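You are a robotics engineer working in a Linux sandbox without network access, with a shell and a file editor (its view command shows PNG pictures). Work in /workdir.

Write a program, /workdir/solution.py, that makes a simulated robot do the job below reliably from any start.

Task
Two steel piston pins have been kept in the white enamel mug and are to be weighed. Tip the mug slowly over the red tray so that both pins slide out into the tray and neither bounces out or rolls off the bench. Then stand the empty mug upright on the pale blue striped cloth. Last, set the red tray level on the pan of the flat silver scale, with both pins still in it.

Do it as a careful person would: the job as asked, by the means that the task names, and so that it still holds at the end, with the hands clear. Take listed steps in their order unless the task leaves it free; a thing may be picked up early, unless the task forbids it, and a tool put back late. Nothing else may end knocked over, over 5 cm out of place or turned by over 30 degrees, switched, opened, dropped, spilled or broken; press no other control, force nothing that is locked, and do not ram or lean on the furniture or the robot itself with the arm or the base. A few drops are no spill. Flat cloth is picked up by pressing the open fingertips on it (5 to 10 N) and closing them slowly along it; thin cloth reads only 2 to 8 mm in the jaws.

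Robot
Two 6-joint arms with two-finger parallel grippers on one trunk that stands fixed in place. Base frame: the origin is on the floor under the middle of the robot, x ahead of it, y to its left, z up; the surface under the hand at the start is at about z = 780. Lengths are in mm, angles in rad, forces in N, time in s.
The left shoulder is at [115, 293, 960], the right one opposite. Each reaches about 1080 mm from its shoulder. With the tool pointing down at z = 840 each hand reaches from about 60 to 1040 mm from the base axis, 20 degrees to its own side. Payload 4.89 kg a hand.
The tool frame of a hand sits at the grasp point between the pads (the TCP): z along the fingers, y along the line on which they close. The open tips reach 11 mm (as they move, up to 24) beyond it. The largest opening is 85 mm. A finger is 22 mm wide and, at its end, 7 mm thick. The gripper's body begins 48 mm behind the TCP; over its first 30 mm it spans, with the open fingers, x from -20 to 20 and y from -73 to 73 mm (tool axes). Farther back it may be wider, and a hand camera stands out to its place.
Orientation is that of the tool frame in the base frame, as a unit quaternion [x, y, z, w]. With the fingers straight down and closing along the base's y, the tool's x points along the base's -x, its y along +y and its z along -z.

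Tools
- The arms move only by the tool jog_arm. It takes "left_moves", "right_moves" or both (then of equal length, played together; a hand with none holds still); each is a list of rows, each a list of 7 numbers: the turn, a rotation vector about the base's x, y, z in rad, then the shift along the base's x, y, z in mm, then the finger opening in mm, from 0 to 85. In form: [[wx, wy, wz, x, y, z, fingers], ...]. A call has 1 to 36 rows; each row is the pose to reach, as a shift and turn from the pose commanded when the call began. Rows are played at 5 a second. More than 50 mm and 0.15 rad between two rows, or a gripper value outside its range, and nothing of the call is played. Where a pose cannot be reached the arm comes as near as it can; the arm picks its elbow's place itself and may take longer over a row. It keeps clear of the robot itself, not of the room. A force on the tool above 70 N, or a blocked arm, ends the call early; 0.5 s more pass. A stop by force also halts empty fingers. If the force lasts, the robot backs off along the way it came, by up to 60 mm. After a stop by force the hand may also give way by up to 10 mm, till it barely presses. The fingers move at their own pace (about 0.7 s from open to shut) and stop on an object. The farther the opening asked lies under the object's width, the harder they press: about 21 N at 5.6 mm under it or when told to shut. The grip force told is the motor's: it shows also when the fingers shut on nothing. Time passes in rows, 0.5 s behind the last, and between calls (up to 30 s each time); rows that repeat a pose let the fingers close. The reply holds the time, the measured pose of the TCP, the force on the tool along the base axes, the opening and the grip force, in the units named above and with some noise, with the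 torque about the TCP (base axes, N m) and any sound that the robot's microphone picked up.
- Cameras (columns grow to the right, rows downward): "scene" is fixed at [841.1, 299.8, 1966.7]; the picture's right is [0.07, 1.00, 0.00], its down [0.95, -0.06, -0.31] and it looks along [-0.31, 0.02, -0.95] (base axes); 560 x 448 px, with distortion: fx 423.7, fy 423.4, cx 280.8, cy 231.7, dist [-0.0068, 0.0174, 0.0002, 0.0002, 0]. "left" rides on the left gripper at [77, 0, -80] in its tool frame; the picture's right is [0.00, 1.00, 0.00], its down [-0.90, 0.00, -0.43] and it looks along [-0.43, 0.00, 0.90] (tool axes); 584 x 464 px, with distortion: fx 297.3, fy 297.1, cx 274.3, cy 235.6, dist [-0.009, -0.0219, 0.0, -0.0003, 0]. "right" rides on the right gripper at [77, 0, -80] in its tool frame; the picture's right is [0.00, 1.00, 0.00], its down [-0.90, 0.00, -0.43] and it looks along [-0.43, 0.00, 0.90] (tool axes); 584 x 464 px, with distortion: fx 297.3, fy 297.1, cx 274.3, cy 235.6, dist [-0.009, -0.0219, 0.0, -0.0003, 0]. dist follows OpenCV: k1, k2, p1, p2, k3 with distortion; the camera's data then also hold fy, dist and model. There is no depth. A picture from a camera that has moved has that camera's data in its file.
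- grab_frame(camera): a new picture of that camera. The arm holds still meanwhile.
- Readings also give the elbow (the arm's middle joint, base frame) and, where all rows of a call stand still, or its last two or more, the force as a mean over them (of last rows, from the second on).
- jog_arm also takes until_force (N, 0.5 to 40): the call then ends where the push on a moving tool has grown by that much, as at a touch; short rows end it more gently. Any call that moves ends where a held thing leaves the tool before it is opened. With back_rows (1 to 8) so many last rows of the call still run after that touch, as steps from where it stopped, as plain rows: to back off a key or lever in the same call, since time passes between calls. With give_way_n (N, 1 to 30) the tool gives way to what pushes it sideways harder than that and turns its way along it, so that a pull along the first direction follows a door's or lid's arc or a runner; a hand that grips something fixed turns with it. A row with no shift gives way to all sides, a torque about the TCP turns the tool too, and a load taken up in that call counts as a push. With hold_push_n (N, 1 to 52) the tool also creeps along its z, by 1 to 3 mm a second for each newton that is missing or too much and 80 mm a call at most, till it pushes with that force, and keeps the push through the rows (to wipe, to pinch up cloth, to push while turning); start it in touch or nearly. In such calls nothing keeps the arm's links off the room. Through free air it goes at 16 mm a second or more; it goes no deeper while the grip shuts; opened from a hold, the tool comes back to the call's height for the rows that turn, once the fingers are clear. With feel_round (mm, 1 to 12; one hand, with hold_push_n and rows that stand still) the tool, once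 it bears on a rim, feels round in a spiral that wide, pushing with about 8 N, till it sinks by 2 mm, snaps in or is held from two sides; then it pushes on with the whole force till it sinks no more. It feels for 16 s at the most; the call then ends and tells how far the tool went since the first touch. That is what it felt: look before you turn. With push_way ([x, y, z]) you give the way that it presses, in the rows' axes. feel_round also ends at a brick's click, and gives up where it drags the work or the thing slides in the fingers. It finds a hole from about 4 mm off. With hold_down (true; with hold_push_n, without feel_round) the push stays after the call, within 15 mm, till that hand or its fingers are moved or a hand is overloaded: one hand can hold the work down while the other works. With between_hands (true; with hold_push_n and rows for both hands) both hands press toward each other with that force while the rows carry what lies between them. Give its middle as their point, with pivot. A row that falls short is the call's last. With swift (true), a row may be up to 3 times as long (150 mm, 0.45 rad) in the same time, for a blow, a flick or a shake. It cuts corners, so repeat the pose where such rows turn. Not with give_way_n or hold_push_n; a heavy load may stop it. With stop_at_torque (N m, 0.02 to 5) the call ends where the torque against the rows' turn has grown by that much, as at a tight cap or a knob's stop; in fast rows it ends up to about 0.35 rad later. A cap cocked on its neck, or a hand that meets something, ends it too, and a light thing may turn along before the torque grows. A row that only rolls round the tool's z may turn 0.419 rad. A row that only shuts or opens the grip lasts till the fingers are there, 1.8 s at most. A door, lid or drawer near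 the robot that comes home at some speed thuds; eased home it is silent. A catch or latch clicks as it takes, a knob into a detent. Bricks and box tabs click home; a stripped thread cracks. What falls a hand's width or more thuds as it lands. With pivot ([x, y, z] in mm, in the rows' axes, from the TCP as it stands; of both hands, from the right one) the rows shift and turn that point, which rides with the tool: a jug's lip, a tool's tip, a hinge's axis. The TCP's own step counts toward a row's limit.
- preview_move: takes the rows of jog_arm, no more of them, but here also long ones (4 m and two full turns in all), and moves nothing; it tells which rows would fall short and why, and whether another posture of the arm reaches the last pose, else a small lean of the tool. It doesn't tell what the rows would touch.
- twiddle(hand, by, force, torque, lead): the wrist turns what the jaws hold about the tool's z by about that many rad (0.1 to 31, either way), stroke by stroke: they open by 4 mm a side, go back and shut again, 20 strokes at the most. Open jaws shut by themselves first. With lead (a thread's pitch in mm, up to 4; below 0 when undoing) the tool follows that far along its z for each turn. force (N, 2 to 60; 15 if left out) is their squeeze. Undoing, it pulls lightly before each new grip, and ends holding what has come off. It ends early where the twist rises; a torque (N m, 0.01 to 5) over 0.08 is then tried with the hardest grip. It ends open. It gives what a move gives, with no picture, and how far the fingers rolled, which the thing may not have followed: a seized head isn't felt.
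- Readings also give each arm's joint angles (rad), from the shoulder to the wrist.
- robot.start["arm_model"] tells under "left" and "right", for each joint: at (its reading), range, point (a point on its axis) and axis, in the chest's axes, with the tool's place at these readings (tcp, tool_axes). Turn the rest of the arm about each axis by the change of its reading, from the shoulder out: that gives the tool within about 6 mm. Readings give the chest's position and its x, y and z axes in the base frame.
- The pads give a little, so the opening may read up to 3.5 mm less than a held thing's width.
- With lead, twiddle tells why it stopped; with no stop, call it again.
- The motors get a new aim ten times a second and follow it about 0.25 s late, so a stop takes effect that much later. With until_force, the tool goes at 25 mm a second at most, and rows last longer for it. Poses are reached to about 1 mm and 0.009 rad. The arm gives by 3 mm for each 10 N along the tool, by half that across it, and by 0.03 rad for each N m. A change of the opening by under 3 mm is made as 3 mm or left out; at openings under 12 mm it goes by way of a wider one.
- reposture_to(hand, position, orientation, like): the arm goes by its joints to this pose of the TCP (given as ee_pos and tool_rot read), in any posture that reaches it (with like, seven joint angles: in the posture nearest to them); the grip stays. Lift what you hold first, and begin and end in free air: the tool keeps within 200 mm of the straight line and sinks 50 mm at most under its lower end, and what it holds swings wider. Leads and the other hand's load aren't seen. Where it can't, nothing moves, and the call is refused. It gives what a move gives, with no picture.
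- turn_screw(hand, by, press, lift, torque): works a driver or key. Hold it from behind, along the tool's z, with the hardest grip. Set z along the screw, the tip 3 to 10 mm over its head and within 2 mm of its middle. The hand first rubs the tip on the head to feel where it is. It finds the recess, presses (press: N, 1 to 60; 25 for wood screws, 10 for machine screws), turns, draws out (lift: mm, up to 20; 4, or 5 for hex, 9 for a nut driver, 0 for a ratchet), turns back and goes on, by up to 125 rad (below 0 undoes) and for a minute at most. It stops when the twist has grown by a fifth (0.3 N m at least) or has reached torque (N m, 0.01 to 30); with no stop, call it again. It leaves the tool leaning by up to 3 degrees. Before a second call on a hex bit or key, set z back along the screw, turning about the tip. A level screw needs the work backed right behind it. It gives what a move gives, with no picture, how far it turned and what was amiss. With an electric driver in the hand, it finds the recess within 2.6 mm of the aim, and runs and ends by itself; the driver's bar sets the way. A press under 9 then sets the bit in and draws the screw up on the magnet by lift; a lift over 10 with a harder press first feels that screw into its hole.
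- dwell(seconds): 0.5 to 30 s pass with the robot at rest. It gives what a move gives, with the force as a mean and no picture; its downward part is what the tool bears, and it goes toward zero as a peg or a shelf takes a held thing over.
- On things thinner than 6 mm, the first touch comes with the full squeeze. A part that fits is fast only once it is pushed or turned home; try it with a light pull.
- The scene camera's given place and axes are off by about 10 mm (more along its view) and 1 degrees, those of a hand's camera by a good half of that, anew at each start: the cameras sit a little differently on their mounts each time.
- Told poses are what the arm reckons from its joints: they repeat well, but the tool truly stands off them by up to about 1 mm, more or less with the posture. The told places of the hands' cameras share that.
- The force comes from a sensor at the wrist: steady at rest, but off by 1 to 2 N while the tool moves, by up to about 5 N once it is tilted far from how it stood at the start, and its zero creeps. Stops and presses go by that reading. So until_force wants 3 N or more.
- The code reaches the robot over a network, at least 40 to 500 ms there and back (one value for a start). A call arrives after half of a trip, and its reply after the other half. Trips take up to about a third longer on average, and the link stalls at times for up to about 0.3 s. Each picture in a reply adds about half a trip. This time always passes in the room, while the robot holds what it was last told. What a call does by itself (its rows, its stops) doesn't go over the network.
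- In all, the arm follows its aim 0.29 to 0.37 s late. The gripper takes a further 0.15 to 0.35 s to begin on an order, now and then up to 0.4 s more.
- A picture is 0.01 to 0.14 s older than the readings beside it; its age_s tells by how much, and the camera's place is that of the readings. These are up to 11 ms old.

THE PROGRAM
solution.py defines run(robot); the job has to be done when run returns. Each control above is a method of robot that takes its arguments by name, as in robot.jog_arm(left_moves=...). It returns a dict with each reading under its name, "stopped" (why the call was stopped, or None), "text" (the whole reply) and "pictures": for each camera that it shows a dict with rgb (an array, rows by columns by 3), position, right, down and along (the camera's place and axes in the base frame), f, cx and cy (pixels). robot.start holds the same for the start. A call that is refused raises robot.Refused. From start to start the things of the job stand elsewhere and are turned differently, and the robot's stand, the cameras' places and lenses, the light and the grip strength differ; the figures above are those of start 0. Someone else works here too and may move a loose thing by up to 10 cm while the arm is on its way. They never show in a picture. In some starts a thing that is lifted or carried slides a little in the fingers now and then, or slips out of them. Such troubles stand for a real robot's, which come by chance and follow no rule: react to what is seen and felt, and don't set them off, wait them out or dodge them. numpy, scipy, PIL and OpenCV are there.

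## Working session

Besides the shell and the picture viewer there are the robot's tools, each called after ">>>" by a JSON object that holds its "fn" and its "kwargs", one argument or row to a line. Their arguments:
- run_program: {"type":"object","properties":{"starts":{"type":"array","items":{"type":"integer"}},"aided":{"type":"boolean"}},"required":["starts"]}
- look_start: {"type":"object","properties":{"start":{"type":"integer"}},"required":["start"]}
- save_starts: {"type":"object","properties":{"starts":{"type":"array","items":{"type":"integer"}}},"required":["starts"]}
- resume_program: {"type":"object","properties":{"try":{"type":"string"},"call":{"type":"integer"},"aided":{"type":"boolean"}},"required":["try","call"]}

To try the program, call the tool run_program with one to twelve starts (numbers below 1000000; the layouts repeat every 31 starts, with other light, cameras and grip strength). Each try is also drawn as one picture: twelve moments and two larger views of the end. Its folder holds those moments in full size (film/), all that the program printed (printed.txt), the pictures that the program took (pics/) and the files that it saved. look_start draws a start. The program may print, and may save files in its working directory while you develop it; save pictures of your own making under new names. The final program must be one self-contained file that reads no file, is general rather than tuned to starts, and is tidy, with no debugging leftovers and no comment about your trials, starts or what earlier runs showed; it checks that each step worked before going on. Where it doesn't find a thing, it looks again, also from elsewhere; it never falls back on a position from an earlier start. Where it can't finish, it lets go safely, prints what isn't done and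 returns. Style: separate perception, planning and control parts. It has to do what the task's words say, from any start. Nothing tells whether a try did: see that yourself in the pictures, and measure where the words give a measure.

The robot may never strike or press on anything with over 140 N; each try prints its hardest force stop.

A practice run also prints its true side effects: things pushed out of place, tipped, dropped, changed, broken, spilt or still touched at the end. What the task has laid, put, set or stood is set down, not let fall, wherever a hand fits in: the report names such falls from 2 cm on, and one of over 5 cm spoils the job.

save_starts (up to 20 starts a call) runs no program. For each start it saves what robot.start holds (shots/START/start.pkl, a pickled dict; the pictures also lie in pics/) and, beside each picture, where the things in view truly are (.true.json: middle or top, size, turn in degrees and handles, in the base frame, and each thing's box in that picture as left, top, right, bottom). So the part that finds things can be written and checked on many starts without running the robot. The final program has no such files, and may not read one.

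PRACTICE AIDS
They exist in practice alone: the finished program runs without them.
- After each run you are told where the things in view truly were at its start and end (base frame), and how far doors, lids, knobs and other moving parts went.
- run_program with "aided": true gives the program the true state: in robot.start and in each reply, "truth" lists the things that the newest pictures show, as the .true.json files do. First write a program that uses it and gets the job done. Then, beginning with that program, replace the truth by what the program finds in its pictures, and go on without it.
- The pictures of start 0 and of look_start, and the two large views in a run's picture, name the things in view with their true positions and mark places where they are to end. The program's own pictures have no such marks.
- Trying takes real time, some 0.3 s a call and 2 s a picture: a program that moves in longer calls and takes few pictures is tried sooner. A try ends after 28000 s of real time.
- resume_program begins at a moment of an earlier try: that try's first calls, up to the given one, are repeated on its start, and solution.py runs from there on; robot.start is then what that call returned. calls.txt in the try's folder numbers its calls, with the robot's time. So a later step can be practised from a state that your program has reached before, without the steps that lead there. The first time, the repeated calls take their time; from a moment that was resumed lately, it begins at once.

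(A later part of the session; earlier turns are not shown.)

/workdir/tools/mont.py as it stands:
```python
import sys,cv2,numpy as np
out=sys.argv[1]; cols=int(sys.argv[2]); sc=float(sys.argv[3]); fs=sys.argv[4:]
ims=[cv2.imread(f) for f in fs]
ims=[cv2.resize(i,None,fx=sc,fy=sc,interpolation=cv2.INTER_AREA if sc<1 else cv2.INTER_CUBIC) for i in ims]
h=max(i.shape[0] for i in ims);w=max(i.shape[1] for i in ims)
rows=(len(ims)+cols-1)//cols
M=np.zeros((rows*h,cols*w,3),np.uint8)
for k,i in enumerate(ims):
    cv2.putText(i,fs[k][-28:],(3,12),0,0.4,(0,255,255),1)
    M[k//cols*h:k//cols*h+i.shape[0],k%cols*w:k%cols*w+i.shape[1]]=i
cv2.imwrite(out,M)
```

View /workdir/view/a.png

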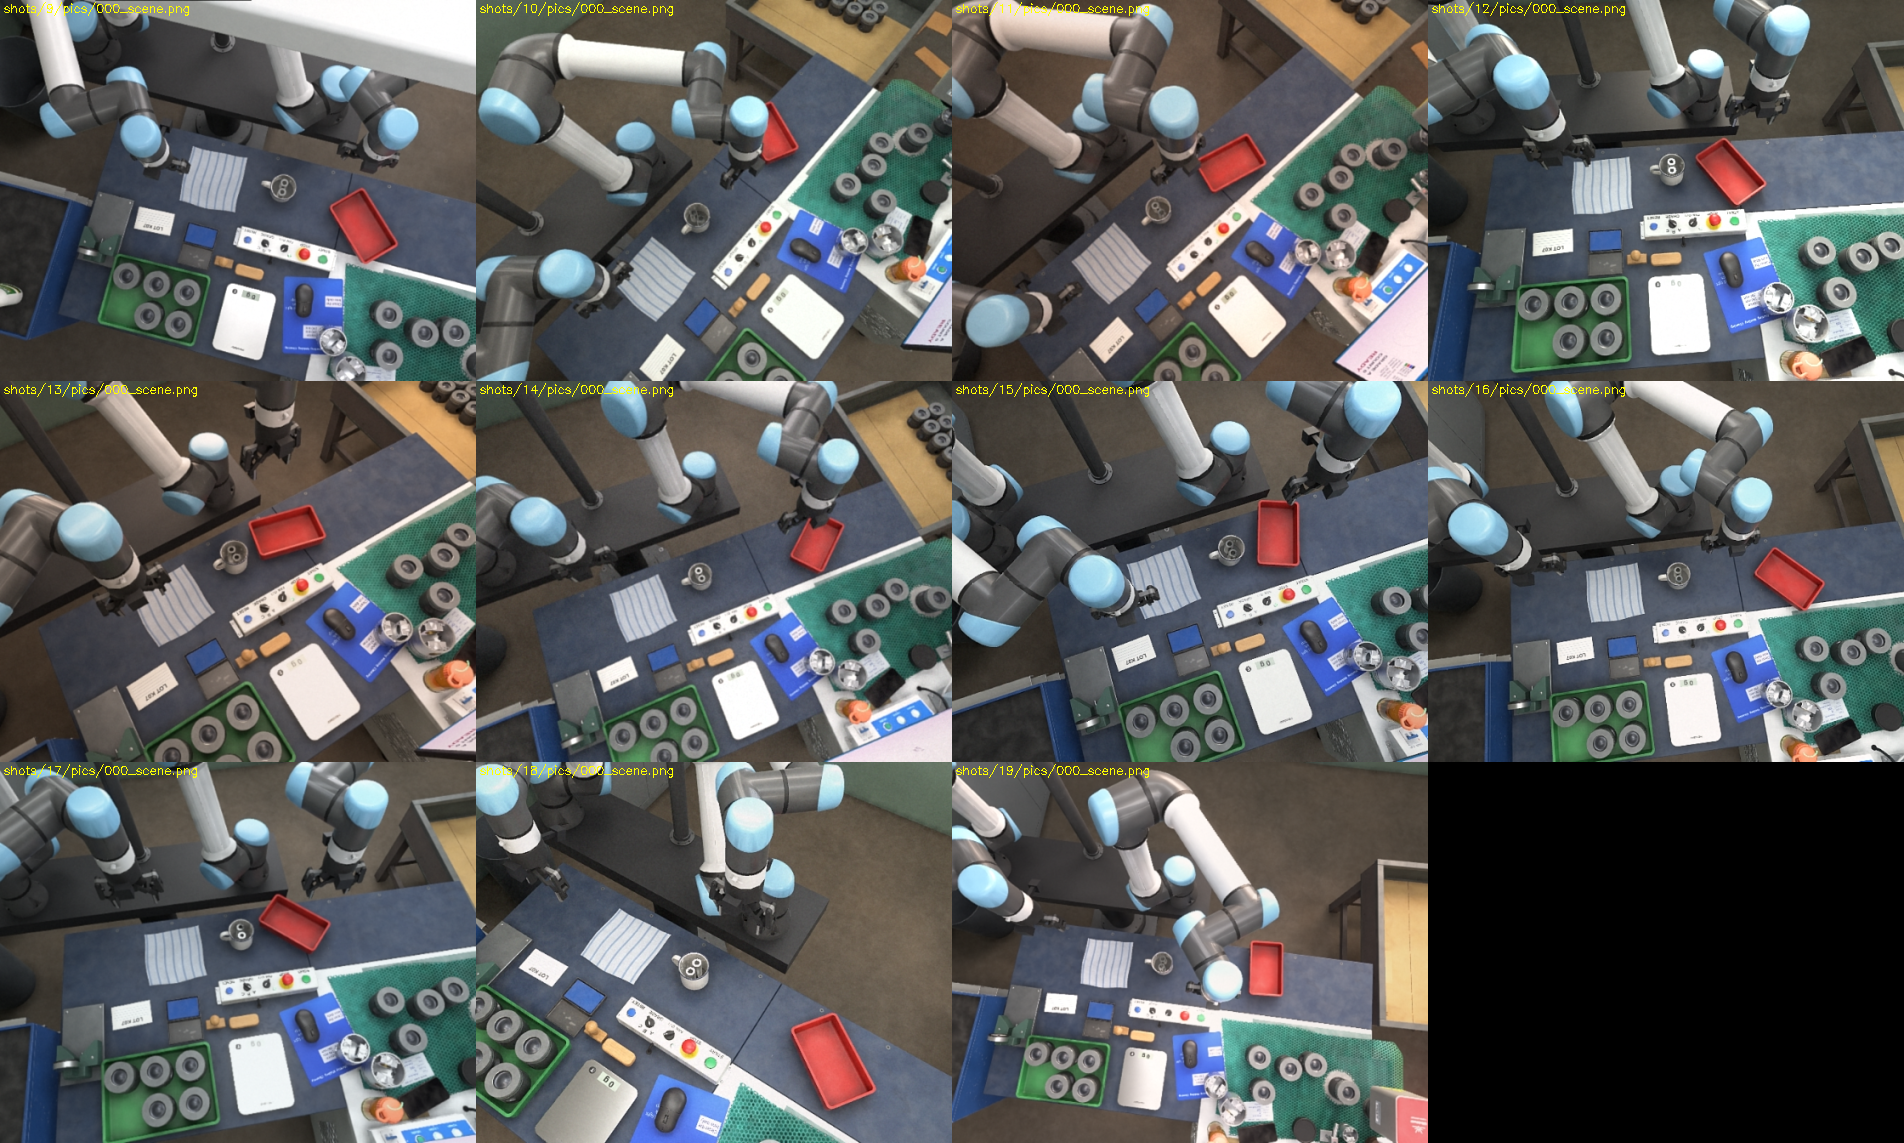

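View /workdir/view/b.png

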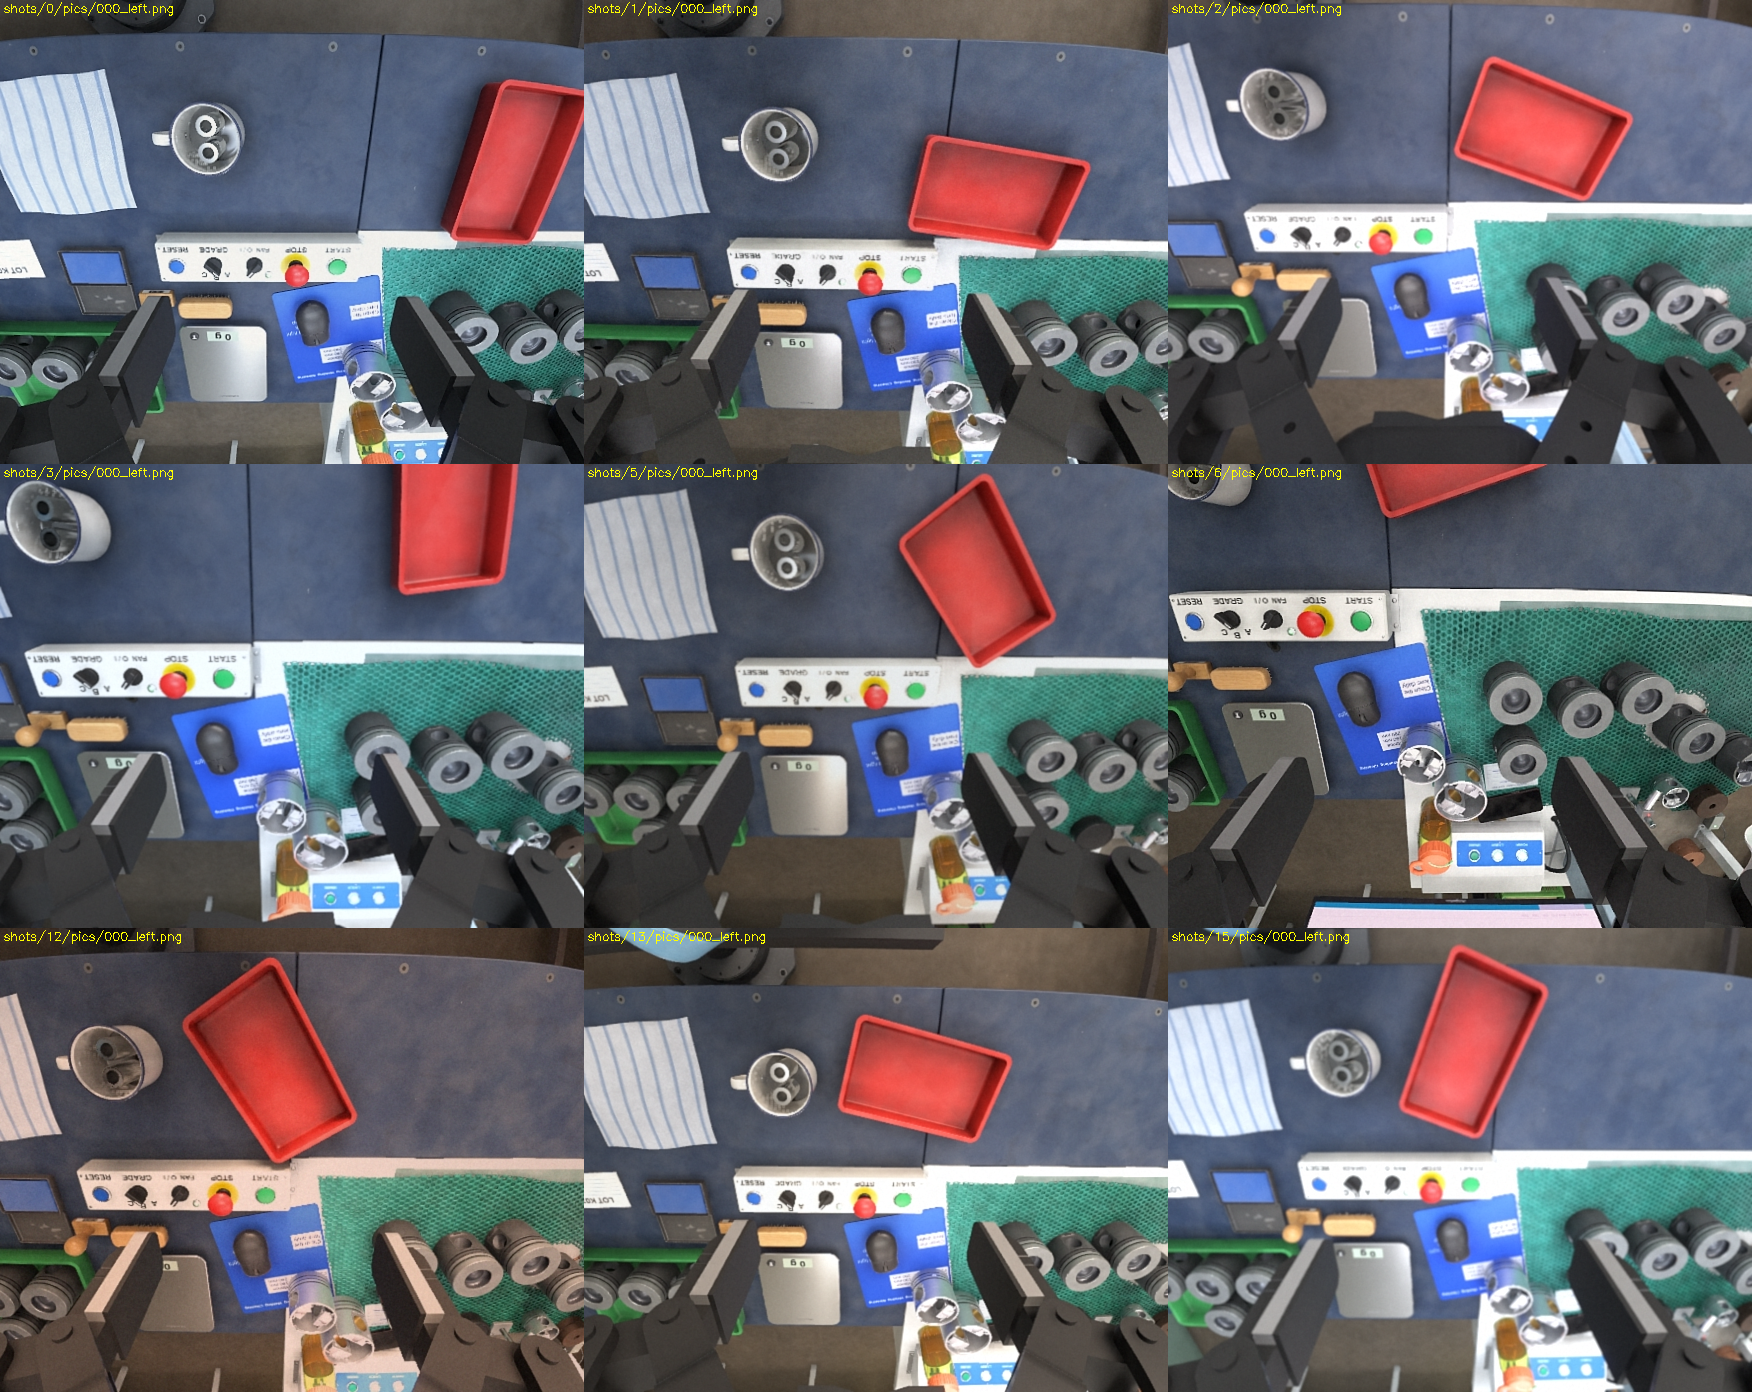

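```bash
cd /workdir; cat > tools/cams.py <<'E'
import pickle,numpy as np,os
from scipy.spatial.transform import Rotation as Ro
np.set_printoptions(precision=3,suppress=True,linewidth=200)
for s in sorted(int(x) for x in os.listdir('shots')):
    d=pickle.load(open(f'shots/{s}/start.pkl','rb'))
    p=d['pictures']['left']; R=Ro.from_quat(d['left_tool_rot']).as_matrix()
    print(s,R.T@(p['position']-d['left_ee_pos']),R.T@p['along'],p['f'],p['cx'],p['cy'],p['dist'],p['model'],d['left_joint angles'],d['arm_model']['left']['point'][0],d['pictures']['scene']['model'],d['pictures']['scene']['dist'])
E
python3 tools/cams.py; python3 - <<'E'
import cv2
a=cv2.imread('/workdir/shots/0/pics/000_left.png')[85:195,135:265]
b=cv2.imread('/workdir/shots/0/pics/000_right.png')[40:150,454:584]
c=cv2.imread('/workdir/shots/18/pics/000_scene.png')[190:300,190:320]
import numpy as np
cv2.imwrite('/workdir/view/a.png',cv2.resize(np.hstack([a,b,c]),None,fx=4,fy=4,interpolation=cv2.INTER_CUBIC))
E
```

```text
0 [ 76.7     1.459 -79.497] [-0.429 -0.     0.903] 297.3 274.3 235.6 [-0.009 -0.022  0.    -0.     0.   ] radial [-0.407, -0.391, 0.0, 1.85, 1.459, 1.573, -0.407] [60.0, 420.0, 0.0] radial [-0.007  0.017  0.     0.     0.   ]
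1 [ 75.199   0.35  -79.9  ] [-0.43   0.     0.903] 297.3 274.3 235.6 [-0.009 -0.022  0.    -0.     0.   ] radial [-0.586, -0.377, 0.0, 1.888, 1.511, 1.571, -0.585] [60.0, 420.0, 0.0] radial [-0.007  0.017  0.     0.     0.   ]
2 [ 75.5   0.9 -74.3] [-0.432 -0.001  0.902] 297.3 274.3 235.6 [-0.009 -0.022  0.    -0.     0.   ] radial [-0.731, -0.351, 0.0, 1.78, 1.429, 1.571, -0.731] [60.0, 420.0, 0.0] radial [-0.007  0.017  0.     0.     0.   ]
3 [ 77.9   0.4 -79.9] [-0.43  -0.002  0.903] 297.3 274.3 235.6 [-0.009 -0.022  0.    -0.     0.   ] radial [-0.731, -0.187, 0.0, 1.737, 1.55, 1.571, -0.731] [60.0, 420.0, 0.0] radial [-0.007  0.017  0.     0.     0.   ]
4 [ 77.2   0.9 -79.7] [-0.431  0.     0.902] 297.3 274.3 235.6 [-0.009 -0.022  0.    -0.     0.   ] radial [-0.639, -0.187, 0.0, 1.585, 1.398, 1.571, -0.639] [60.0, 420.0, 0.0] radial [-0.007  0.017  0.     0.     0.   ]
5 [ 77.7   1.3 -79.9] [-0.43  -0.001  0.903] 297.3 274.3 235.6 [-0.009 -0.022  0.    -0.     0.   ] radial [-0.546, -0.354, 0.0, 1.759, 1.405, 1.571, -0.546] [60.0, 420.0, 0.0] radial [-0.007  0.017  0.     0.     0.   ]
6 [ 78.3  -0.5 -79.7] [-0.43  -0.     0.903] 297.3 274.3 235.6 [-0.009 -0.022  0.    -0.     0.   ] radial [-0.538, -0.07, 0.0, 1.466, 1.396, 1.571, -0.538] [60.0, 420.0, 0.0] radial [-0.007  0.017  0.     0.     0.   ]
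7 [ 76.337  -1.553 -79.953] [-0.429 -0.001  0.903] 297.3 274.3 235.6 [-0.009 -0.022  0.    -0.     0.   ] radial [-0.747, -0.298, 0.0, 1.724, 1.426, 1.571, -0.749] [60.0, 420.0, 0.0] radial [-0.007  0.017  0.     0.     0.   ]
8 [ 77.    0.8 -80. ] [-0.431  0.001  0.902] 297.3 274.3 235.6 [-0.009 -0.022  0.    -0.     0.   ] radial [-0.637, -0.096, 0.0, 1.627, 1.529, 1.571, -0.637] [60.0, 420.0, 0.0] radial [-0.007  0.017  0.     0.     0.   ]
9 [ 77.5     1.06  -79.798] [-0.43  -0.003  0.903] 297.3 274.3 235.6 [-0.009 -0.022  0.    -0.     0.   ] radial [-0.808, -0.578, 0.0, 1.892, 1.314, 1.571, -0.806] [60.0, 420.0, 0.0] radial [-0.007  0.017  0.     0.     0.   ]
10 [ 76.8   1.7 -80. ] [-0.43   0.     0.903] 297.3 274.3 235.6 [-0.009 -0.022  0.    -0.     0.   ] radial [-0.602, -0.368, 0.0, 1.957, 1.588, 1.571, -0.602] [60.0, 420.0, 0.0] radial [-0.007  0.017  0.     0.     0.   ]
11 [ 76.7   1.1 -79.4] [-0.429  0.     0.903] 297.3 274.3 235.6 [-0.009 -0.022  0.    -0.     0.   ] radial [-0.51, -0.337, 0.0, 1.669, 1.333, 1.571, -0.51] [60.0, 420.0, 0.0] radial [-0.007  0.017  0.     0.     0.   ]
12 [ 77.259   1.159 -79.443] [-0.431 -0.001  0.902] 297.3 274.3 235.6 [-0.009 -0.022  0.    -0.     0.   ] radial [-0.63, -0.483, 0.0, 1.937, 1.454, 1.573, -0.63] [60.0, 420.0, 0.0] radial [-0.007  0.017  0.     0.     0.   ]
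13 [ 75.5  -0.1 -79.6] [-0.43  -0.001  0.903] 297.3 274.3 235.6 [-0.009 -0.022  0.    -0.     0.   ] radial [-0.599, -0.581, 0.0, 1.883, 1.302, 1.571, -0.599] [60.0, 420.0, 0.0] radial [-0.007  0.017  0.     0.     0.   ]
14 [ 75.5   0.3 -79.6] [-0.431  0.     0.902] 297.3 274.3 235.6 [-0.009 -0.022  0.    -0.     0.   ] radial [-0.674, -0.197, 0.0, 1.637, 1.438, 1.571, -0.674] [60.0, 420.0, 0.0] radial [-0.007  0.017  0.     0.     0.   ]
15 [ 76.    1.1 -79.7] [-0.43  -0.001  0.903] 297.3 274.3 235.6 [-0.009 -0.022  0.    -0.     0.   ] radial [-0.637, -0.478, 0.0, 1.792, 1.314, 1.571, -0.637] [60.0, 420.0, 0.0] radial [-0.007  0.017  0.     0.     0.   ]
16 [ 78.      0.86  -79.798] [-0.431  0.     0.902] 297.3 274.3 235.6 [-0.009 -0.022  0.    -0.     0.   ] radial [-0.74, -0.517, 0.0, 1.953, 1.436, 1.571, -0.74] [60.0, 420.0, 0.0] radial [-0.007  0.017  0.     0.     0.   ]
17 [ 75.6   0.1 -79.7] [-0.43   0.001  0.903] 297.3 274.3 235.6 [-0.009 -0.022  0.    -0.     0.   ] radial [-0.702, -0.325, 0.0, 1.808, 1.482, 1.571, -0.702] [60.0, 420.0, 0.0] radial [-0.007  0.017  0.     0.     0.   ]
18 [ 78.241  -1.    -79.657] [-0.428 -0.     0.904] 297.3 274.3 235.6 [-0.009 -0.022  0.    -0.     0.   ] radial [-0.707, -0.646, 0.0, 1.951, 1.307, 1.571, -0.709] [60.0, 420.0, 0.0] radial [-0.007  0.017  0.     0.     0.   ]
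19 [ 75.9   0.8 -79.7] [-0.431 -0.001  0.902] 297.3 274.3 235.6 [-0.009 -0.022  0.    -0.     0.   ] radial [-0.625, -0.073, 0.0, 1.524, 1.45, 1.571, -0.625] [60.0, 420.0, 0.0] radial [-0.007  0.017  0.     0.     0.   ]
```

View /workdir/view/a.png

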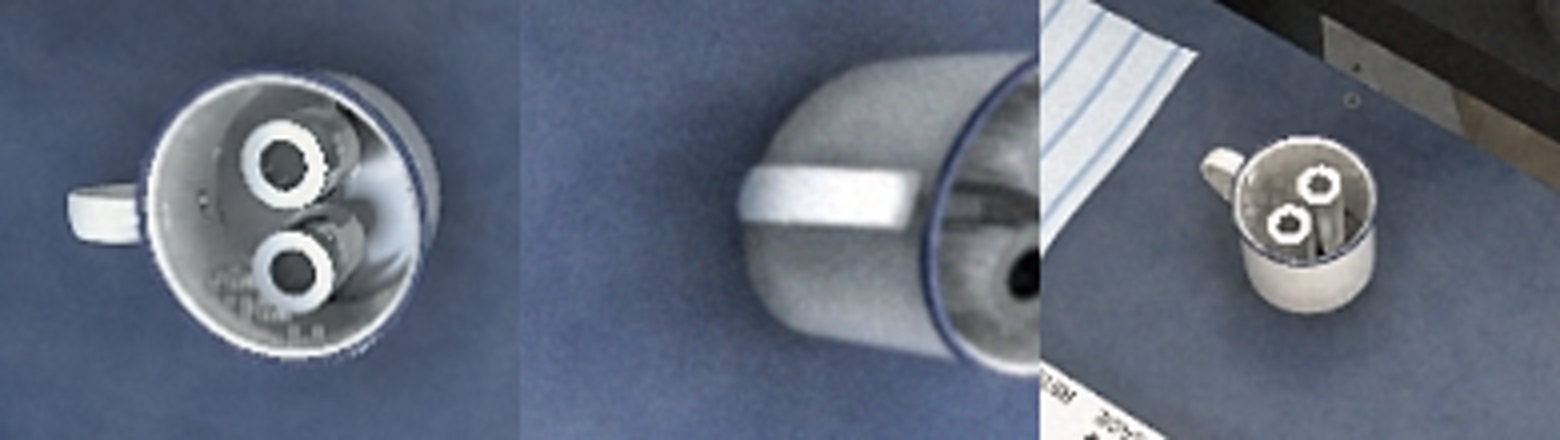

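```bash
cd /workdir; cat > tools/lib0.py <<'E'
import numpy as np, cv2, json
from scipy.spatial.transform import Rotation as Ro
np.set_printoptions(precision=2,suppress=True,linewidth=200)
DOWN=np.diag([-1.,1,-1])
def rv(v): return Ro.from_rotvec(v).as_matrix()
def Rx(a): return rv([np.radians(a),0,0])
def Ry(a): return rv([0,np.radians(a),0])
def Rz(a): return rv([0,0,np.radians(a)])
class Arm:
    def __init__(s,robot,side='left'):
        s.r=robot; s.side=side; s.last=robot.start; s.sync(); s.g=85 if robot.start[side+'_gripper_force']<3 else 0
    def sync(s):
        s.p=np.array(s.last[s.side+'_ee_pos'],float); s.R=Ro.from_quat(s.last[s.side+'_tool_rot']).as_matrix()
    def play(s,poses,g=None,**kw):
        if g is not None: s.g=g
        for i in range(0,len(poses),36):
            ch=poses[i:i+36]
            rows=[[*Ro.from_matrix(R@s.R.T).as_rotvec(),*(p-s.p),s.g] for p,R in ch]
            s.last=s.r.jog_arm(**{s.side+'_moves':[[float(x) for x in r] for r in rows]},**kw)
            if s.last['stopped']:
                print('STOP',s.last['stopped']); s.sync(); return s.last
            s.p,s.R=np.array(ch[-1][0],float),ch[-1][1]
            e=np.linalg.norm(s.p-s.last[s.side+'_ee_pos'])
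            if e>4: print('off',e,s.last['text'])
        return s.last
    def line(s,p,R=None,v=40,w=0.12,p0=None,R0=None):
        p0=s.p if p0 is None else p0; R0=s.R if R0 is None else R0
        p=np.array(p,float); R=R0 if R is None else R
        d=Ro.from_matrix(R@R0.T).as_rotvec()
        n=max(1,int(np.ceil(max(np.linalg.norm(p-p0)/v,np.linalg.norm(d)/w))))
        return [(p0+(p-p0)*k/n,rv(d*k/n)@R0) for k in range(1,n+1)]
    def go(s,p,R=None,v=40,w=0.12,g=None,**kw):
        return s.play(s.line(p,R,v,w),g,**kw)
    def grip(s,g): return s.play([(s.p,s.R)],g)
    def show(s,tag=''):
        l=s.last;k=s.side
        print(tag,'t',l['time_s'],'p',l[k+'_ee_pos'],'F',l[k+'_contact_force'],'T',l[k+'_ft_torque'],'w',l[k+'_grip_width'],'gf',l[k+'_gripper_force'],'q',l[k+'_joint angles'])
def thing(rep,name,k=0):
    return [t for t in rep['truth'] if name in t['name']][k] if isinstance(rep['truth'],list) else [t for t in rep['truth']['things'] if name in t['name']][k]
E
cat tools/lib0.py > solution.py; cat >> solution.py <<'E'
def run(robot):
    a=Arm(robot)
    def look(tag):
        r=robot.grab_frame(camera='left'); a.show(tag); return r
    m=np.array([390,341,780.])
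    r=a.go(m+[20,0,200],DOWN); print(r.keys(), r['text'], r['pictures'].keys()); r=look('top'); print(r.keys(),r['text'])
    a.go(m+[60,-20,130],DOWN); look('top2')
    a.go(m+[60,-20,200],DOWN)
    # side view of the handle: camera looking toward -x from beyond
    a.go(m+[70,-30,160],Ry(35)@DOWN); look('s0')
    a.go(m+[70,-30,170],Rz(90)@DOWN)
    a.go(m+[70,-30,170],Rz(150)@DOWN)
    a.go(m+[70,-30,130],Rz(150)@Ry(-35)@DOWN); look('s1')
    a.go(m+[50,-30,110],Rz(160)@Ry(-50)@DOWN); look('s2')
    a.go(m+[50,-30,200],Rz(90)@DOWN)
    a.go(m+[0,-110,100],Rz(90)@Ry(-40)@DOWN); look('s3')
    a.go(m+[0,-110,220],DOWN)
    a.go([432,769,980],DOWN); look('tray')
    a.go([432,769,980],Rz(90)@DOWN)
    a.go([432,660,860],Rz(90)@Ry(-50)@DOWN); look('trayside')
    a.go([432,660,1000],DOWN)
    a.go([850,325,1000],DOWN); look('scale')
    a.go([780,325,900],Ry(-45)@DOWN); look('scale2')
    a.go([780,325,1000],DOWN)
    a.go([850,250,900],Rz(80)@Ry(-30)@DOWN); look('scale3')
E
```

```text
(no output)
```

>>> {"fn": "run_program", "kwargs": {
  "starts": [0],
  "aided": true
}}

```text
start 0: the program ran to its end; ended at 55 s after 30 calls; force stops 0; side effects: none; picture: runs/002_start0/film.png
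truly, at the start (base frame, mm): enamel mug middle [390.0, 325.0, 820.0], turned -90.0 degrees; red reject tray middle [432.0, 769.0, 802.0], turned -3.0 degrees; steel piston pin middle [374.0, 340.0, 817.0], turned -90.0 degrees; steel piston pin middle [406.0, 340.0, 817.0], turned -90.0 degrees; cotton rag middle [413.0, 98.0, 781.0], its own corners [[306.0, 195.0, 781.0], [314.0, -3.0, 781.0], [513.0, 5.0, 781.0], [505.0, 202.0, 781.0]], 100% lying open; bench scale pan top [868.0, 325.0, 798.0], turned -90.0 degrees; red stop knob middle [588.0, 459.0, 852.0], slid to 0.0 (shut 0.0, open 7.0); white lot card middle [605.0, -60.0, 781.0], turned -87.0 degrees; extractor switch middle [585.0, 392.0, 834.0], turned to 40.0 degrees (shut -40.0, open 40.0); ink pad middle [650.0, 110.0, 788.0], turned -90.0 degrees; grade dial middle [585.0, 328.0, 834.0], turned to -45.0 degrees (shut -45.0, open 45.0); green start button middle [588.0, 525.0, 826.0], slid to -0.0 (shut 0.0, open 2.0); blue reset button middle [588.0, 269.0, 826.0], slid to -0.0 (shut 0.0, open 2.0); rubber stamp middle [680.0, 209.0, 819.0], turned -90.0 degrees; dark piston middle [803.0, 20.0, 822.0], turned -15.0 degrees; dark piston middle [803.0, -82.0, 822.0], turned 60.0 degrees
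truly, at the end (base frame, mm): enamel mug middle [390.0, 325.0, 820.0], turned -90.0 degrees; red reject tray middle [432.0, 769.0, 802.0], turned -3.0 degrees; steel piston pin middle [374.0, 340.0, 817.0], turned -90.0 degrees; steel piston pin middle [406.0, 340.0, 817.0], turned -90.0 degrees; cotton rag middle [413.0, 98.0, 781.0], its own corners [[306.0, 195.0, 781.0], [314.0, -3.0, 781.0], [513.0, 5.0, 781.0], [505.0, 202.0, 781.0]], 100% lying open; bench scale pan top [868.0, 325.0, 798.0], turned -90.0 degrees; bench scale middle [850.0, 325.0, 789.0], turned -90.0 degrees; bench scale tare button middle [764.0, 270.0, 799.0], slid to -0.0 (shut 0.0, open 2.0); dark piston middle [803.0, 122.0, 822.0], turned -90.0 degrees; dark piston middle [906.0, 122.0, 822.0], turned 135.0 degrees; small cleaning brush middle [690.0, 300.0, 797.0], turned -90.0 degrees; rubber stamp middle [680.0, 209.0, 819.0], turned -90.0 degrees; dark piston middle [803.0, 20.0, 822.0], turned -15.0 degrees; dark piston middle [906.0, 20.0, 822.0], turned -150.0 degrees; green feed tray middle [855.0, 20.0, 800.0], turned -89.0 degrees; blue reset button middle [588.0, 269.0, 826.0], slid to -0.0 (shut 0.0, open 2.0)
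truly, parts that move: red stop knob slides from 0 (shut) to 7 (open) mm: 0 at the start, 0 to 0 on the way, 0 at the end; extractor switch turns from -40 (shut) to 40 (open) degrees: 40 at the start, 40 to 40 on the way, 40 at the end; grade dial turns from -45 (shut) to 45 (open) degrees: -45 at the start, -45 to -45 on the way, -45 at the end; green start button slides from 0 (shut) to 2 (open) mm: -0 at the start, -0 to -0 on the way, -0 at the end; blue reset button slides from 0 (shut) to 2 (open) mm: -0 at the start, -0 to -0 on the way, -0 at the end; bench scale tare button slides from 0 (shut) to 2 (open) mm: -0 at the start, -0 to -0 on the way, -0 at the end
rn about the tool's z of", 'chest position', 'chest axes', 'truth', 'pictures']) time_s: 1.8
left_ee_pos: [410.4, 341.0, 980.0]
left_tool_rot: [0.0, 1.0, 0.002, -0.001]
left_contact_force: [-0.2, 0.5, 0.0]
left_ft_torque: [-0.05, -0.01, 0.0]
left_grip_width: 85.1
left_gripper_force: 0.1
left_joint angles: [-0.157, -0.314, 0.0, 2.255, 1.939, 1.574, -0.157]
left_elbow: [-68.8, 392.0, 1364.0]
right_ee_pos: [474.4, 2.7, 1107.1]
right_tool_rot: [0.0, 1.0, 0.0, 0.001]
right_contact_force: [-0.3, -0.3, -0.1]
right_ft_torque: [0.03, -0.04, 0.0]
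right_grip_width: 85.1
right_gripper_force: 0.0
right_joint angles: [0.567, 0.202, 0.0, 1.438, 1.642, 1.571, 0.567]
right_elbow: [127.9, -368.1, 1376.0]
left joints allow a turn about the tool's z of: [2.793, -3.142]
chest position: [0.1, 0.1, 960.1]
chest axes: [[1.0, 0.0, 0.0], [0.0, 1.0, 0.0], [0.0, 0.0, 1.0]] dict_keys([])
top t 1.8 p [410.4, 341.0, 980.0] F [-0.2, 0.5, 0.0] T [-0.05, -0.01, 0.0] w 85.1 gf 0.1 q [-0.157, -0.314, 0.0, 2.255, 1.939, 1.574, -0.157]
dict_keys(['stopped', 'text', 'taken', 'truth', 'pictures']) taken
top2 t 3.5 p [449.7, 320.4, 910.1] F [0.2, 0.5, 0.7] T [-0.1, 0.03, -0.01] w 85.1 gf 0.0 q [-0.087, -0.086, 0.0, 2.288, 2.199, 1.574, -0.089]
s0 t 7.0 p [460.4, 310.7, 940.3] F [-0.3, -0.4, -1.3] T [0.05, 0.07, -0.01] w 85.1 gf 0.2 q [-0.047, 0.241, 0.0, 1.798, 1.428, 1.597, -0.04]
s1 t 15.5 p [460.0, 310.9, 910.6] F [1.1, 0.3, -0.3] T [-0.03, 0.13, 0.08] w 85.1 gf 0.0 q [0.086, 0.274, 0.0, 1.852, 1.564, 1.82, 2.775]
s2 t 17.2 p [439.8, 310.7, 889.6] F [1.0, -1.5, -0.7] T [0.19, 0.17, -0.1] w 85.1 gf 0.0 q [0.07, 0.431, 0.0, 1.751, 1.33, 1.784, 2.962]
s3 t 22.9 p [390.5, 230.8, 880.1] F [1.8, 0.4, 0.4] T [-0.09, 0.16, 0.13] w 85.1 gf 0.0 q [0.524, 0.199, 0.0, 2.14, 1.946, 2.164, 2.218]
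tray t 30.6 p [432.3, 769.5, 980.3] F [-0.4, -0.3, 0.4] T [0.02, -0.07, 0.0] w 85.1 gf 0.1 q [-1.021, 0.084, 0.0, 1.911, 1.993, 1.567, -1.019]
trayside t 36.9 p [431.6, 659.9, 860.3] F [2.1, -0.5, 1.1] T [-0.07, 0.17, 0.21] w 85.1 gf 0.1 q [-0.511, 0.422, 0.0, 2.485, 3.435, 2.302, 0.857]
scale t 45.5 p [850.0, 325.9, 1000.7] F [-0.3, 0.2, -0.4] T [-0.05, -0.05, -0.01] w 85.1 gf 0.0 q [-0.051, 0.761, 0.0, 0.871, 1.632, 1.569, -0.052]
scale2 t 48.9 p [779.8, 324.9, 900.5] F [-0.3, -1.6, 1.7] T [0.12, 0.11, 0.15] w 85.1 gf 0.0 q [-0.072, 0.583, 0.0, 1.913, 3.278, 1.518, -0.051]
scale3 t 54.8 p [850.6, 249.7, 899.8] F [0.8, 0.2, 1.4] T [-0.15, 0.08, 0.05] w 85.1 gf 0.0 q [0.195, 0.908, 0.0, 0.949, 1.847, 2.094, 1.593]
```

```bash
cd /workdir; ls runs/002_start0 runs/002_start0/*/; head -5 runs/002_start0/printed.txt | cut -c1-900; cat runs/002_start0/calls.txt | head; python3 tools/mont.py view/a.png 3 1 $(ls runs/002_start0/pics/*left.png | tail -11)
```

```text
runs/002_start0:
calls.txt
film
film.png
pics
printed.txt
solution.py

runs/002_start0/film/:
00_0s.png
01_7s.png
02_14s.png
03_14s.png
04_21s.png
05_27s.png
06_35s.png
07_41s.png
08_49s.png
09_49s.png
10_55s.png
11_55s.png

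runs/002_start0/pics/:
000_left.json
000_left.png
000_right.json
000_right.png
000_scene.json
000_scene.png
002_left.json
002_left.png
004_left.json
004_left.png
008_left.json
008_left.png
013_left.json
013_left.png
015_left.json
015_left.png
019_left.json
019_left.png
023_left.json
023_left.png
027_left.json
027_left.png
031_left.json
031_left.png
034_left.json
034_left.png
038_left.json
038_left.png
dict_keys(['stopped', 'text', 'time_s', 'left_ee_pos', 'left_tool_rot', 'left_contact_force', 'left_ft_torque', 'left_grip_width', 'left_gripper_force', 'left_joint angles', 'left_elbow', 'right_ee_pos', 'right_tool_rot', 'right_contact_force', 'right_ft_torque', 'right_grip_width', 'right_gripper_force', 'right_joint angles', 'right_elbow', "left joints allow a turn about the tool's z of", 'chest position', 'chest axes', 'truth', 'pictures']) time_s: 1.8
left_ee_pos: [410.4, 341.0, 980.0]
left_tool_rot: [0.0, 1.0, 0.002, -0.001]
left_contact_force: [-0.2, 0.5, 0.0]
left_ft_torque: [-0.05, -0.01, 0.0]
1 1.8 s jog_arm
2 2.0 s grab_frame
3 3.5 s jog_arm
4 3.7 s grab_frame
5 5.0 s jog_arm
6 7.0 s jog_arm
7 7.2 s grab_frame
8 10.9 s jog_arm
9 13.5 s jog_arm
10 15.5 s jog_arm
```

View /workdir/view/a.png

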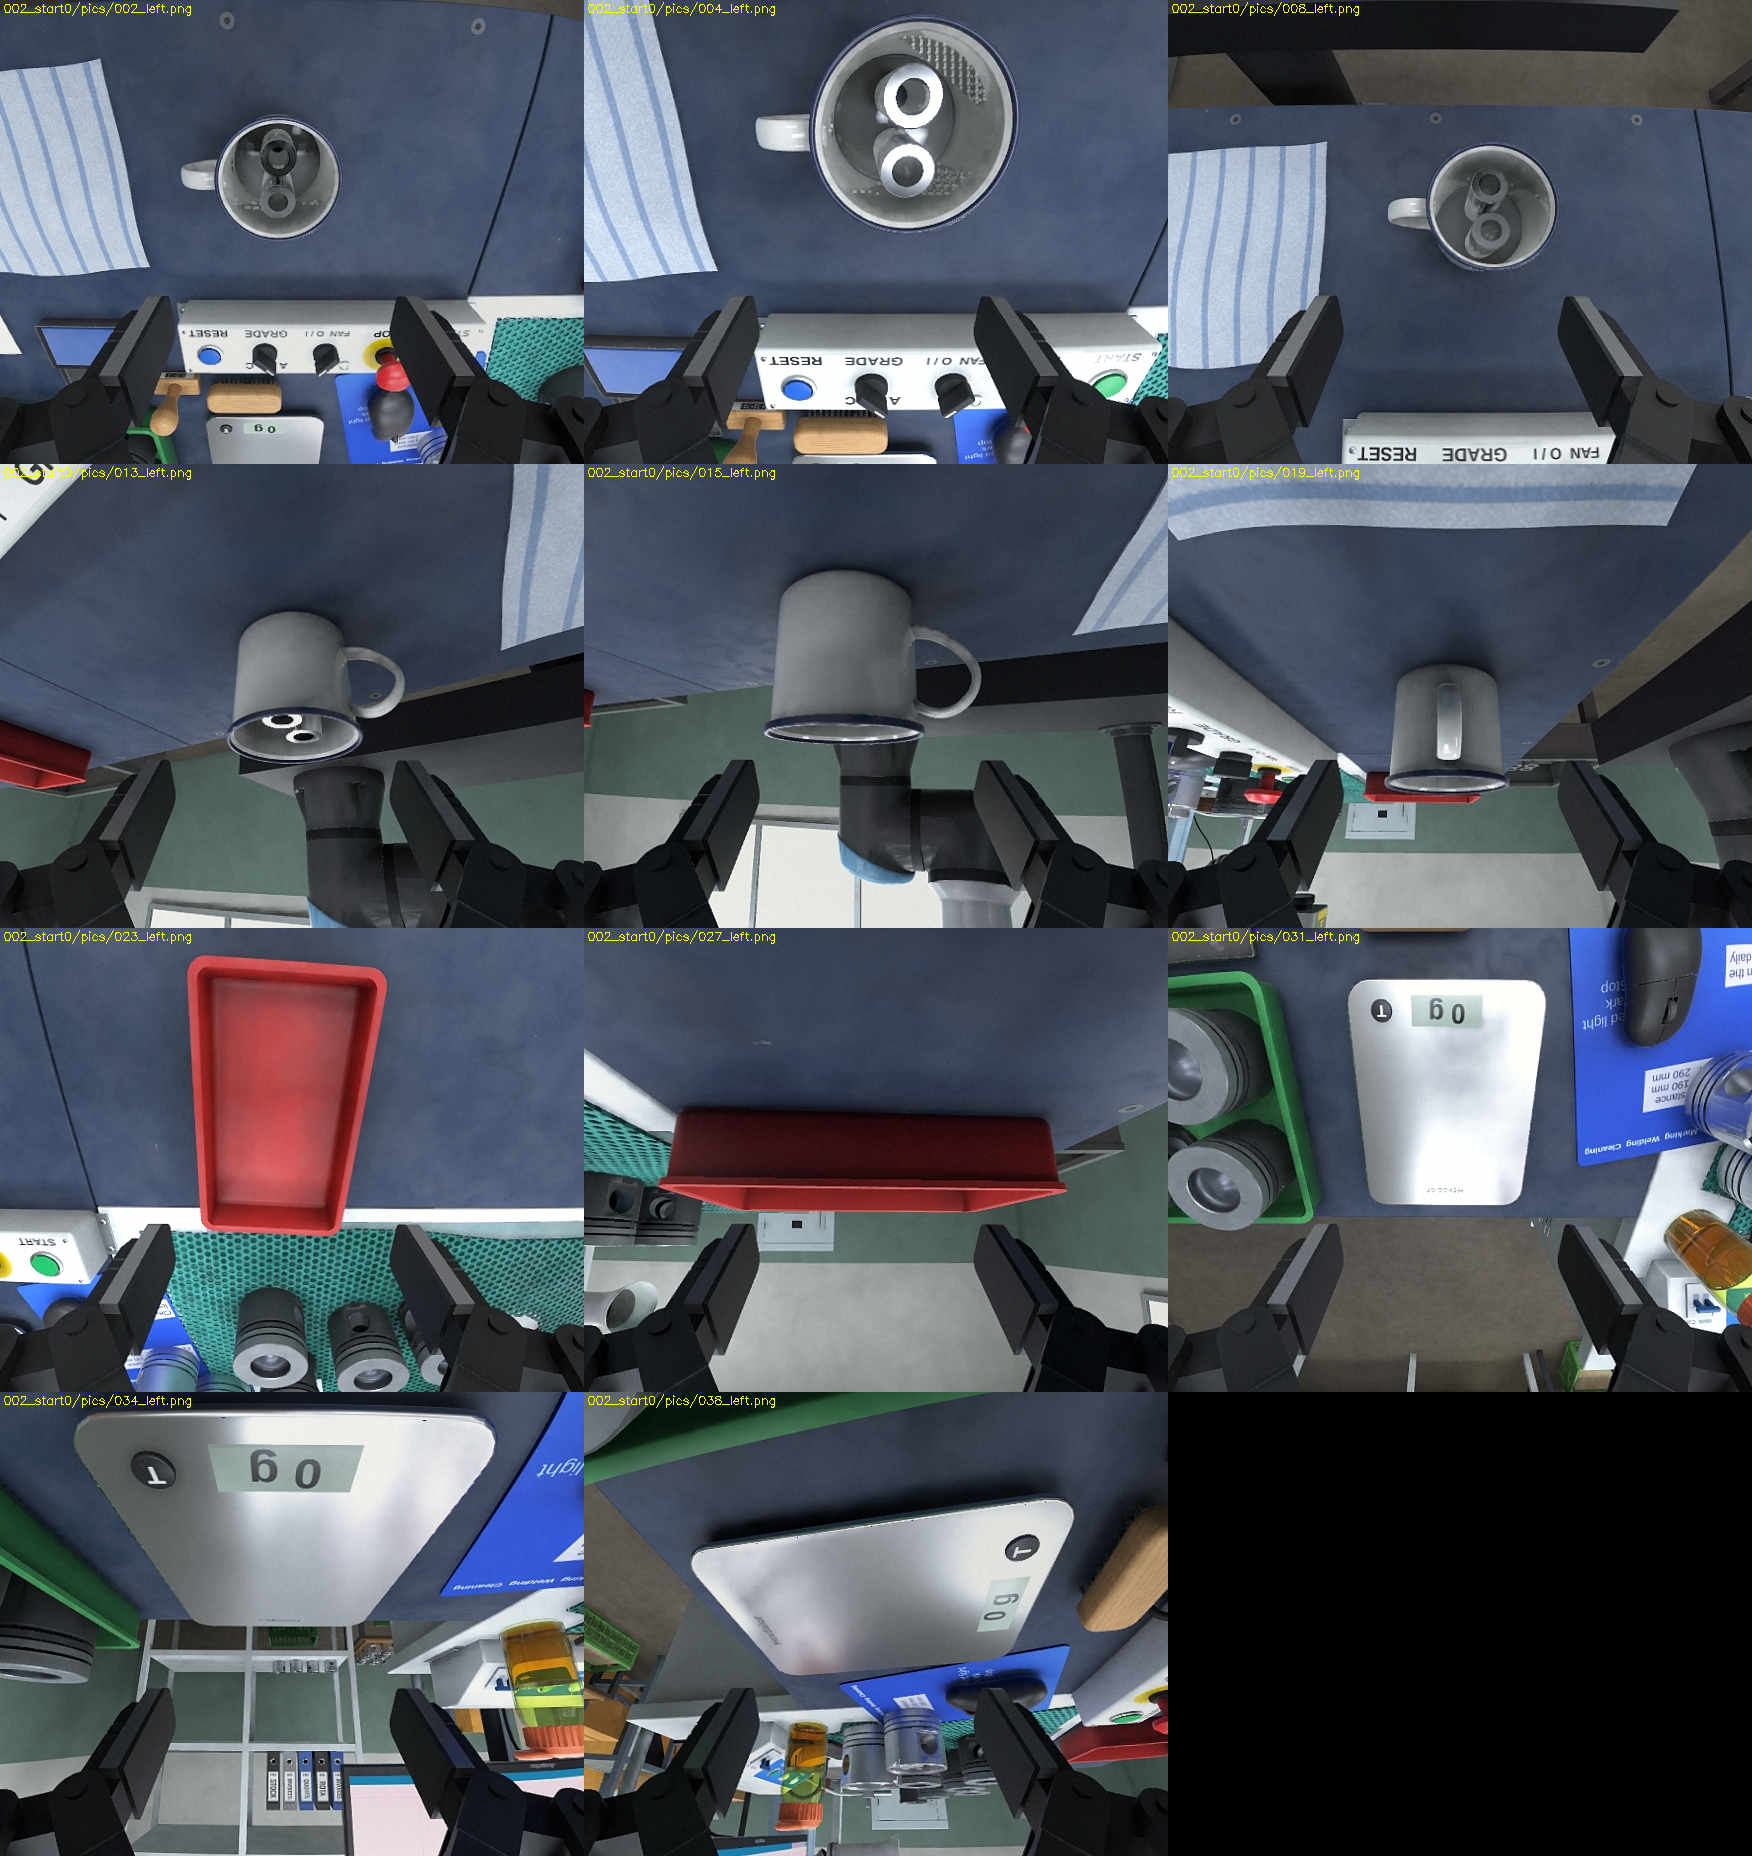

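View /workdir/runs/002_start0/film.png

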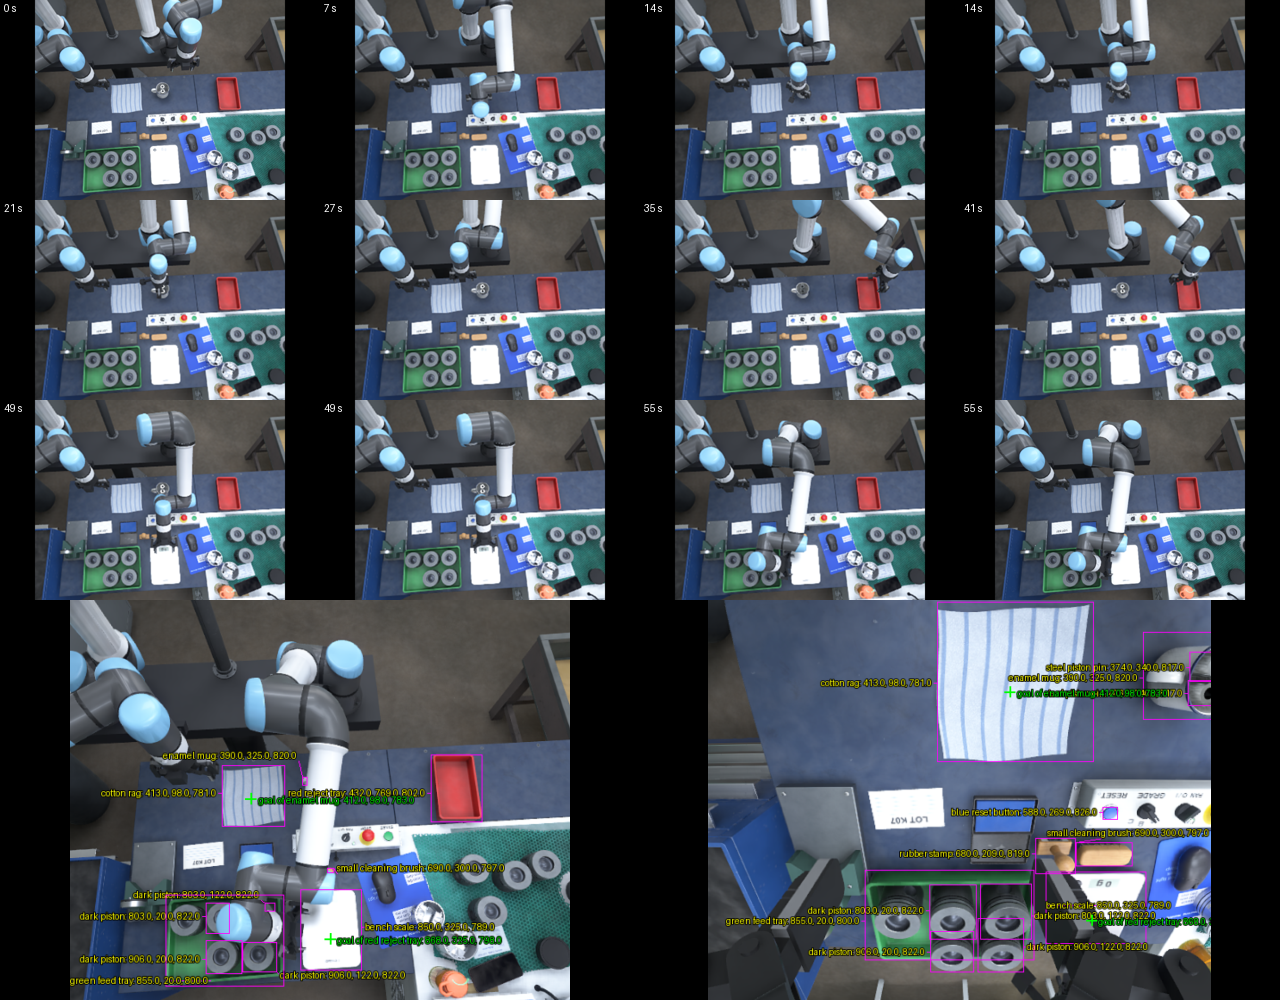

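```bash
cd /workdir; cat > tools/meas.py <<'E'
import json,cv2,numpy as np
np.set_printoptions(precision=1,suppress=True)
def load(p):
    c=json.load(open(p+'.json')); return cv2.imread(p+'.png'),c
def proj(c,P):
    R=np.array([c['right'],c['down'],c['along']]); q=(np.array(P,float)-c['position'])@R.T
    K=np.array([[c['f'],0,c['cx']],[0,c['fy'],c['cy']],[0,0,1]])
    return cv2.projectPoints(q.reshape(-1,3),np.zeros(3),np.zeros(3),K,np.array(c['dist'],float))[0].reshape(-1,2)
def ortho(im,c,o,u,v,nu,nv,s):
    a,b=np.meshgrid(np.arange(nu*s)/s,np.arange(nv*s)/s)
    P=np.array(o)+a[...,None]*np.array(u)+b[...,None]*np.array(v)
    m=proj(c,P.reshape(-1,3)).reshape(nv*s,nu*s,2).astype(np.float32)
    out=cv2.remap(im,m[...,0],m[...,1],cv2.INTER_CUBIC)
    out=(255*(out/255.)**0.7).astype(np.uint8)
    for k in range(0,nu,10): out[::4,k*s]=(0,255,255)
    for k in range(0,nv,10): out[k*s,::4]=(0,255,255)
    return out
if __name__=='__main__':
    d='runs/002_start0/pics/'
    im,c=load(d+'015_left'); A=ortho(im,c,[390,250,880],[0,1,0],[0,0,-1],150,110,6)
    im,c=load(d+'019_left'); B=ortho(im,c,[320,340,880],[1,0,0],[0,0,-1],140,110,6)
    im,c=load(d+'004_left'); C=ortho(im,c,[340,250,860],[0,1,0],[1,0,0],150,110,6)
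    im,c=load(d+'023_left'); D=ortho(im,c,[310,700,825],[0,1,0],[1,0,0],140,110,6)
    cv2.imwrite('view/a.png',np.vstack([np.hstack([A,B]),np.hstack([C,D])]))
E
python3 tools/meas.py
```

```text
(no output)
```

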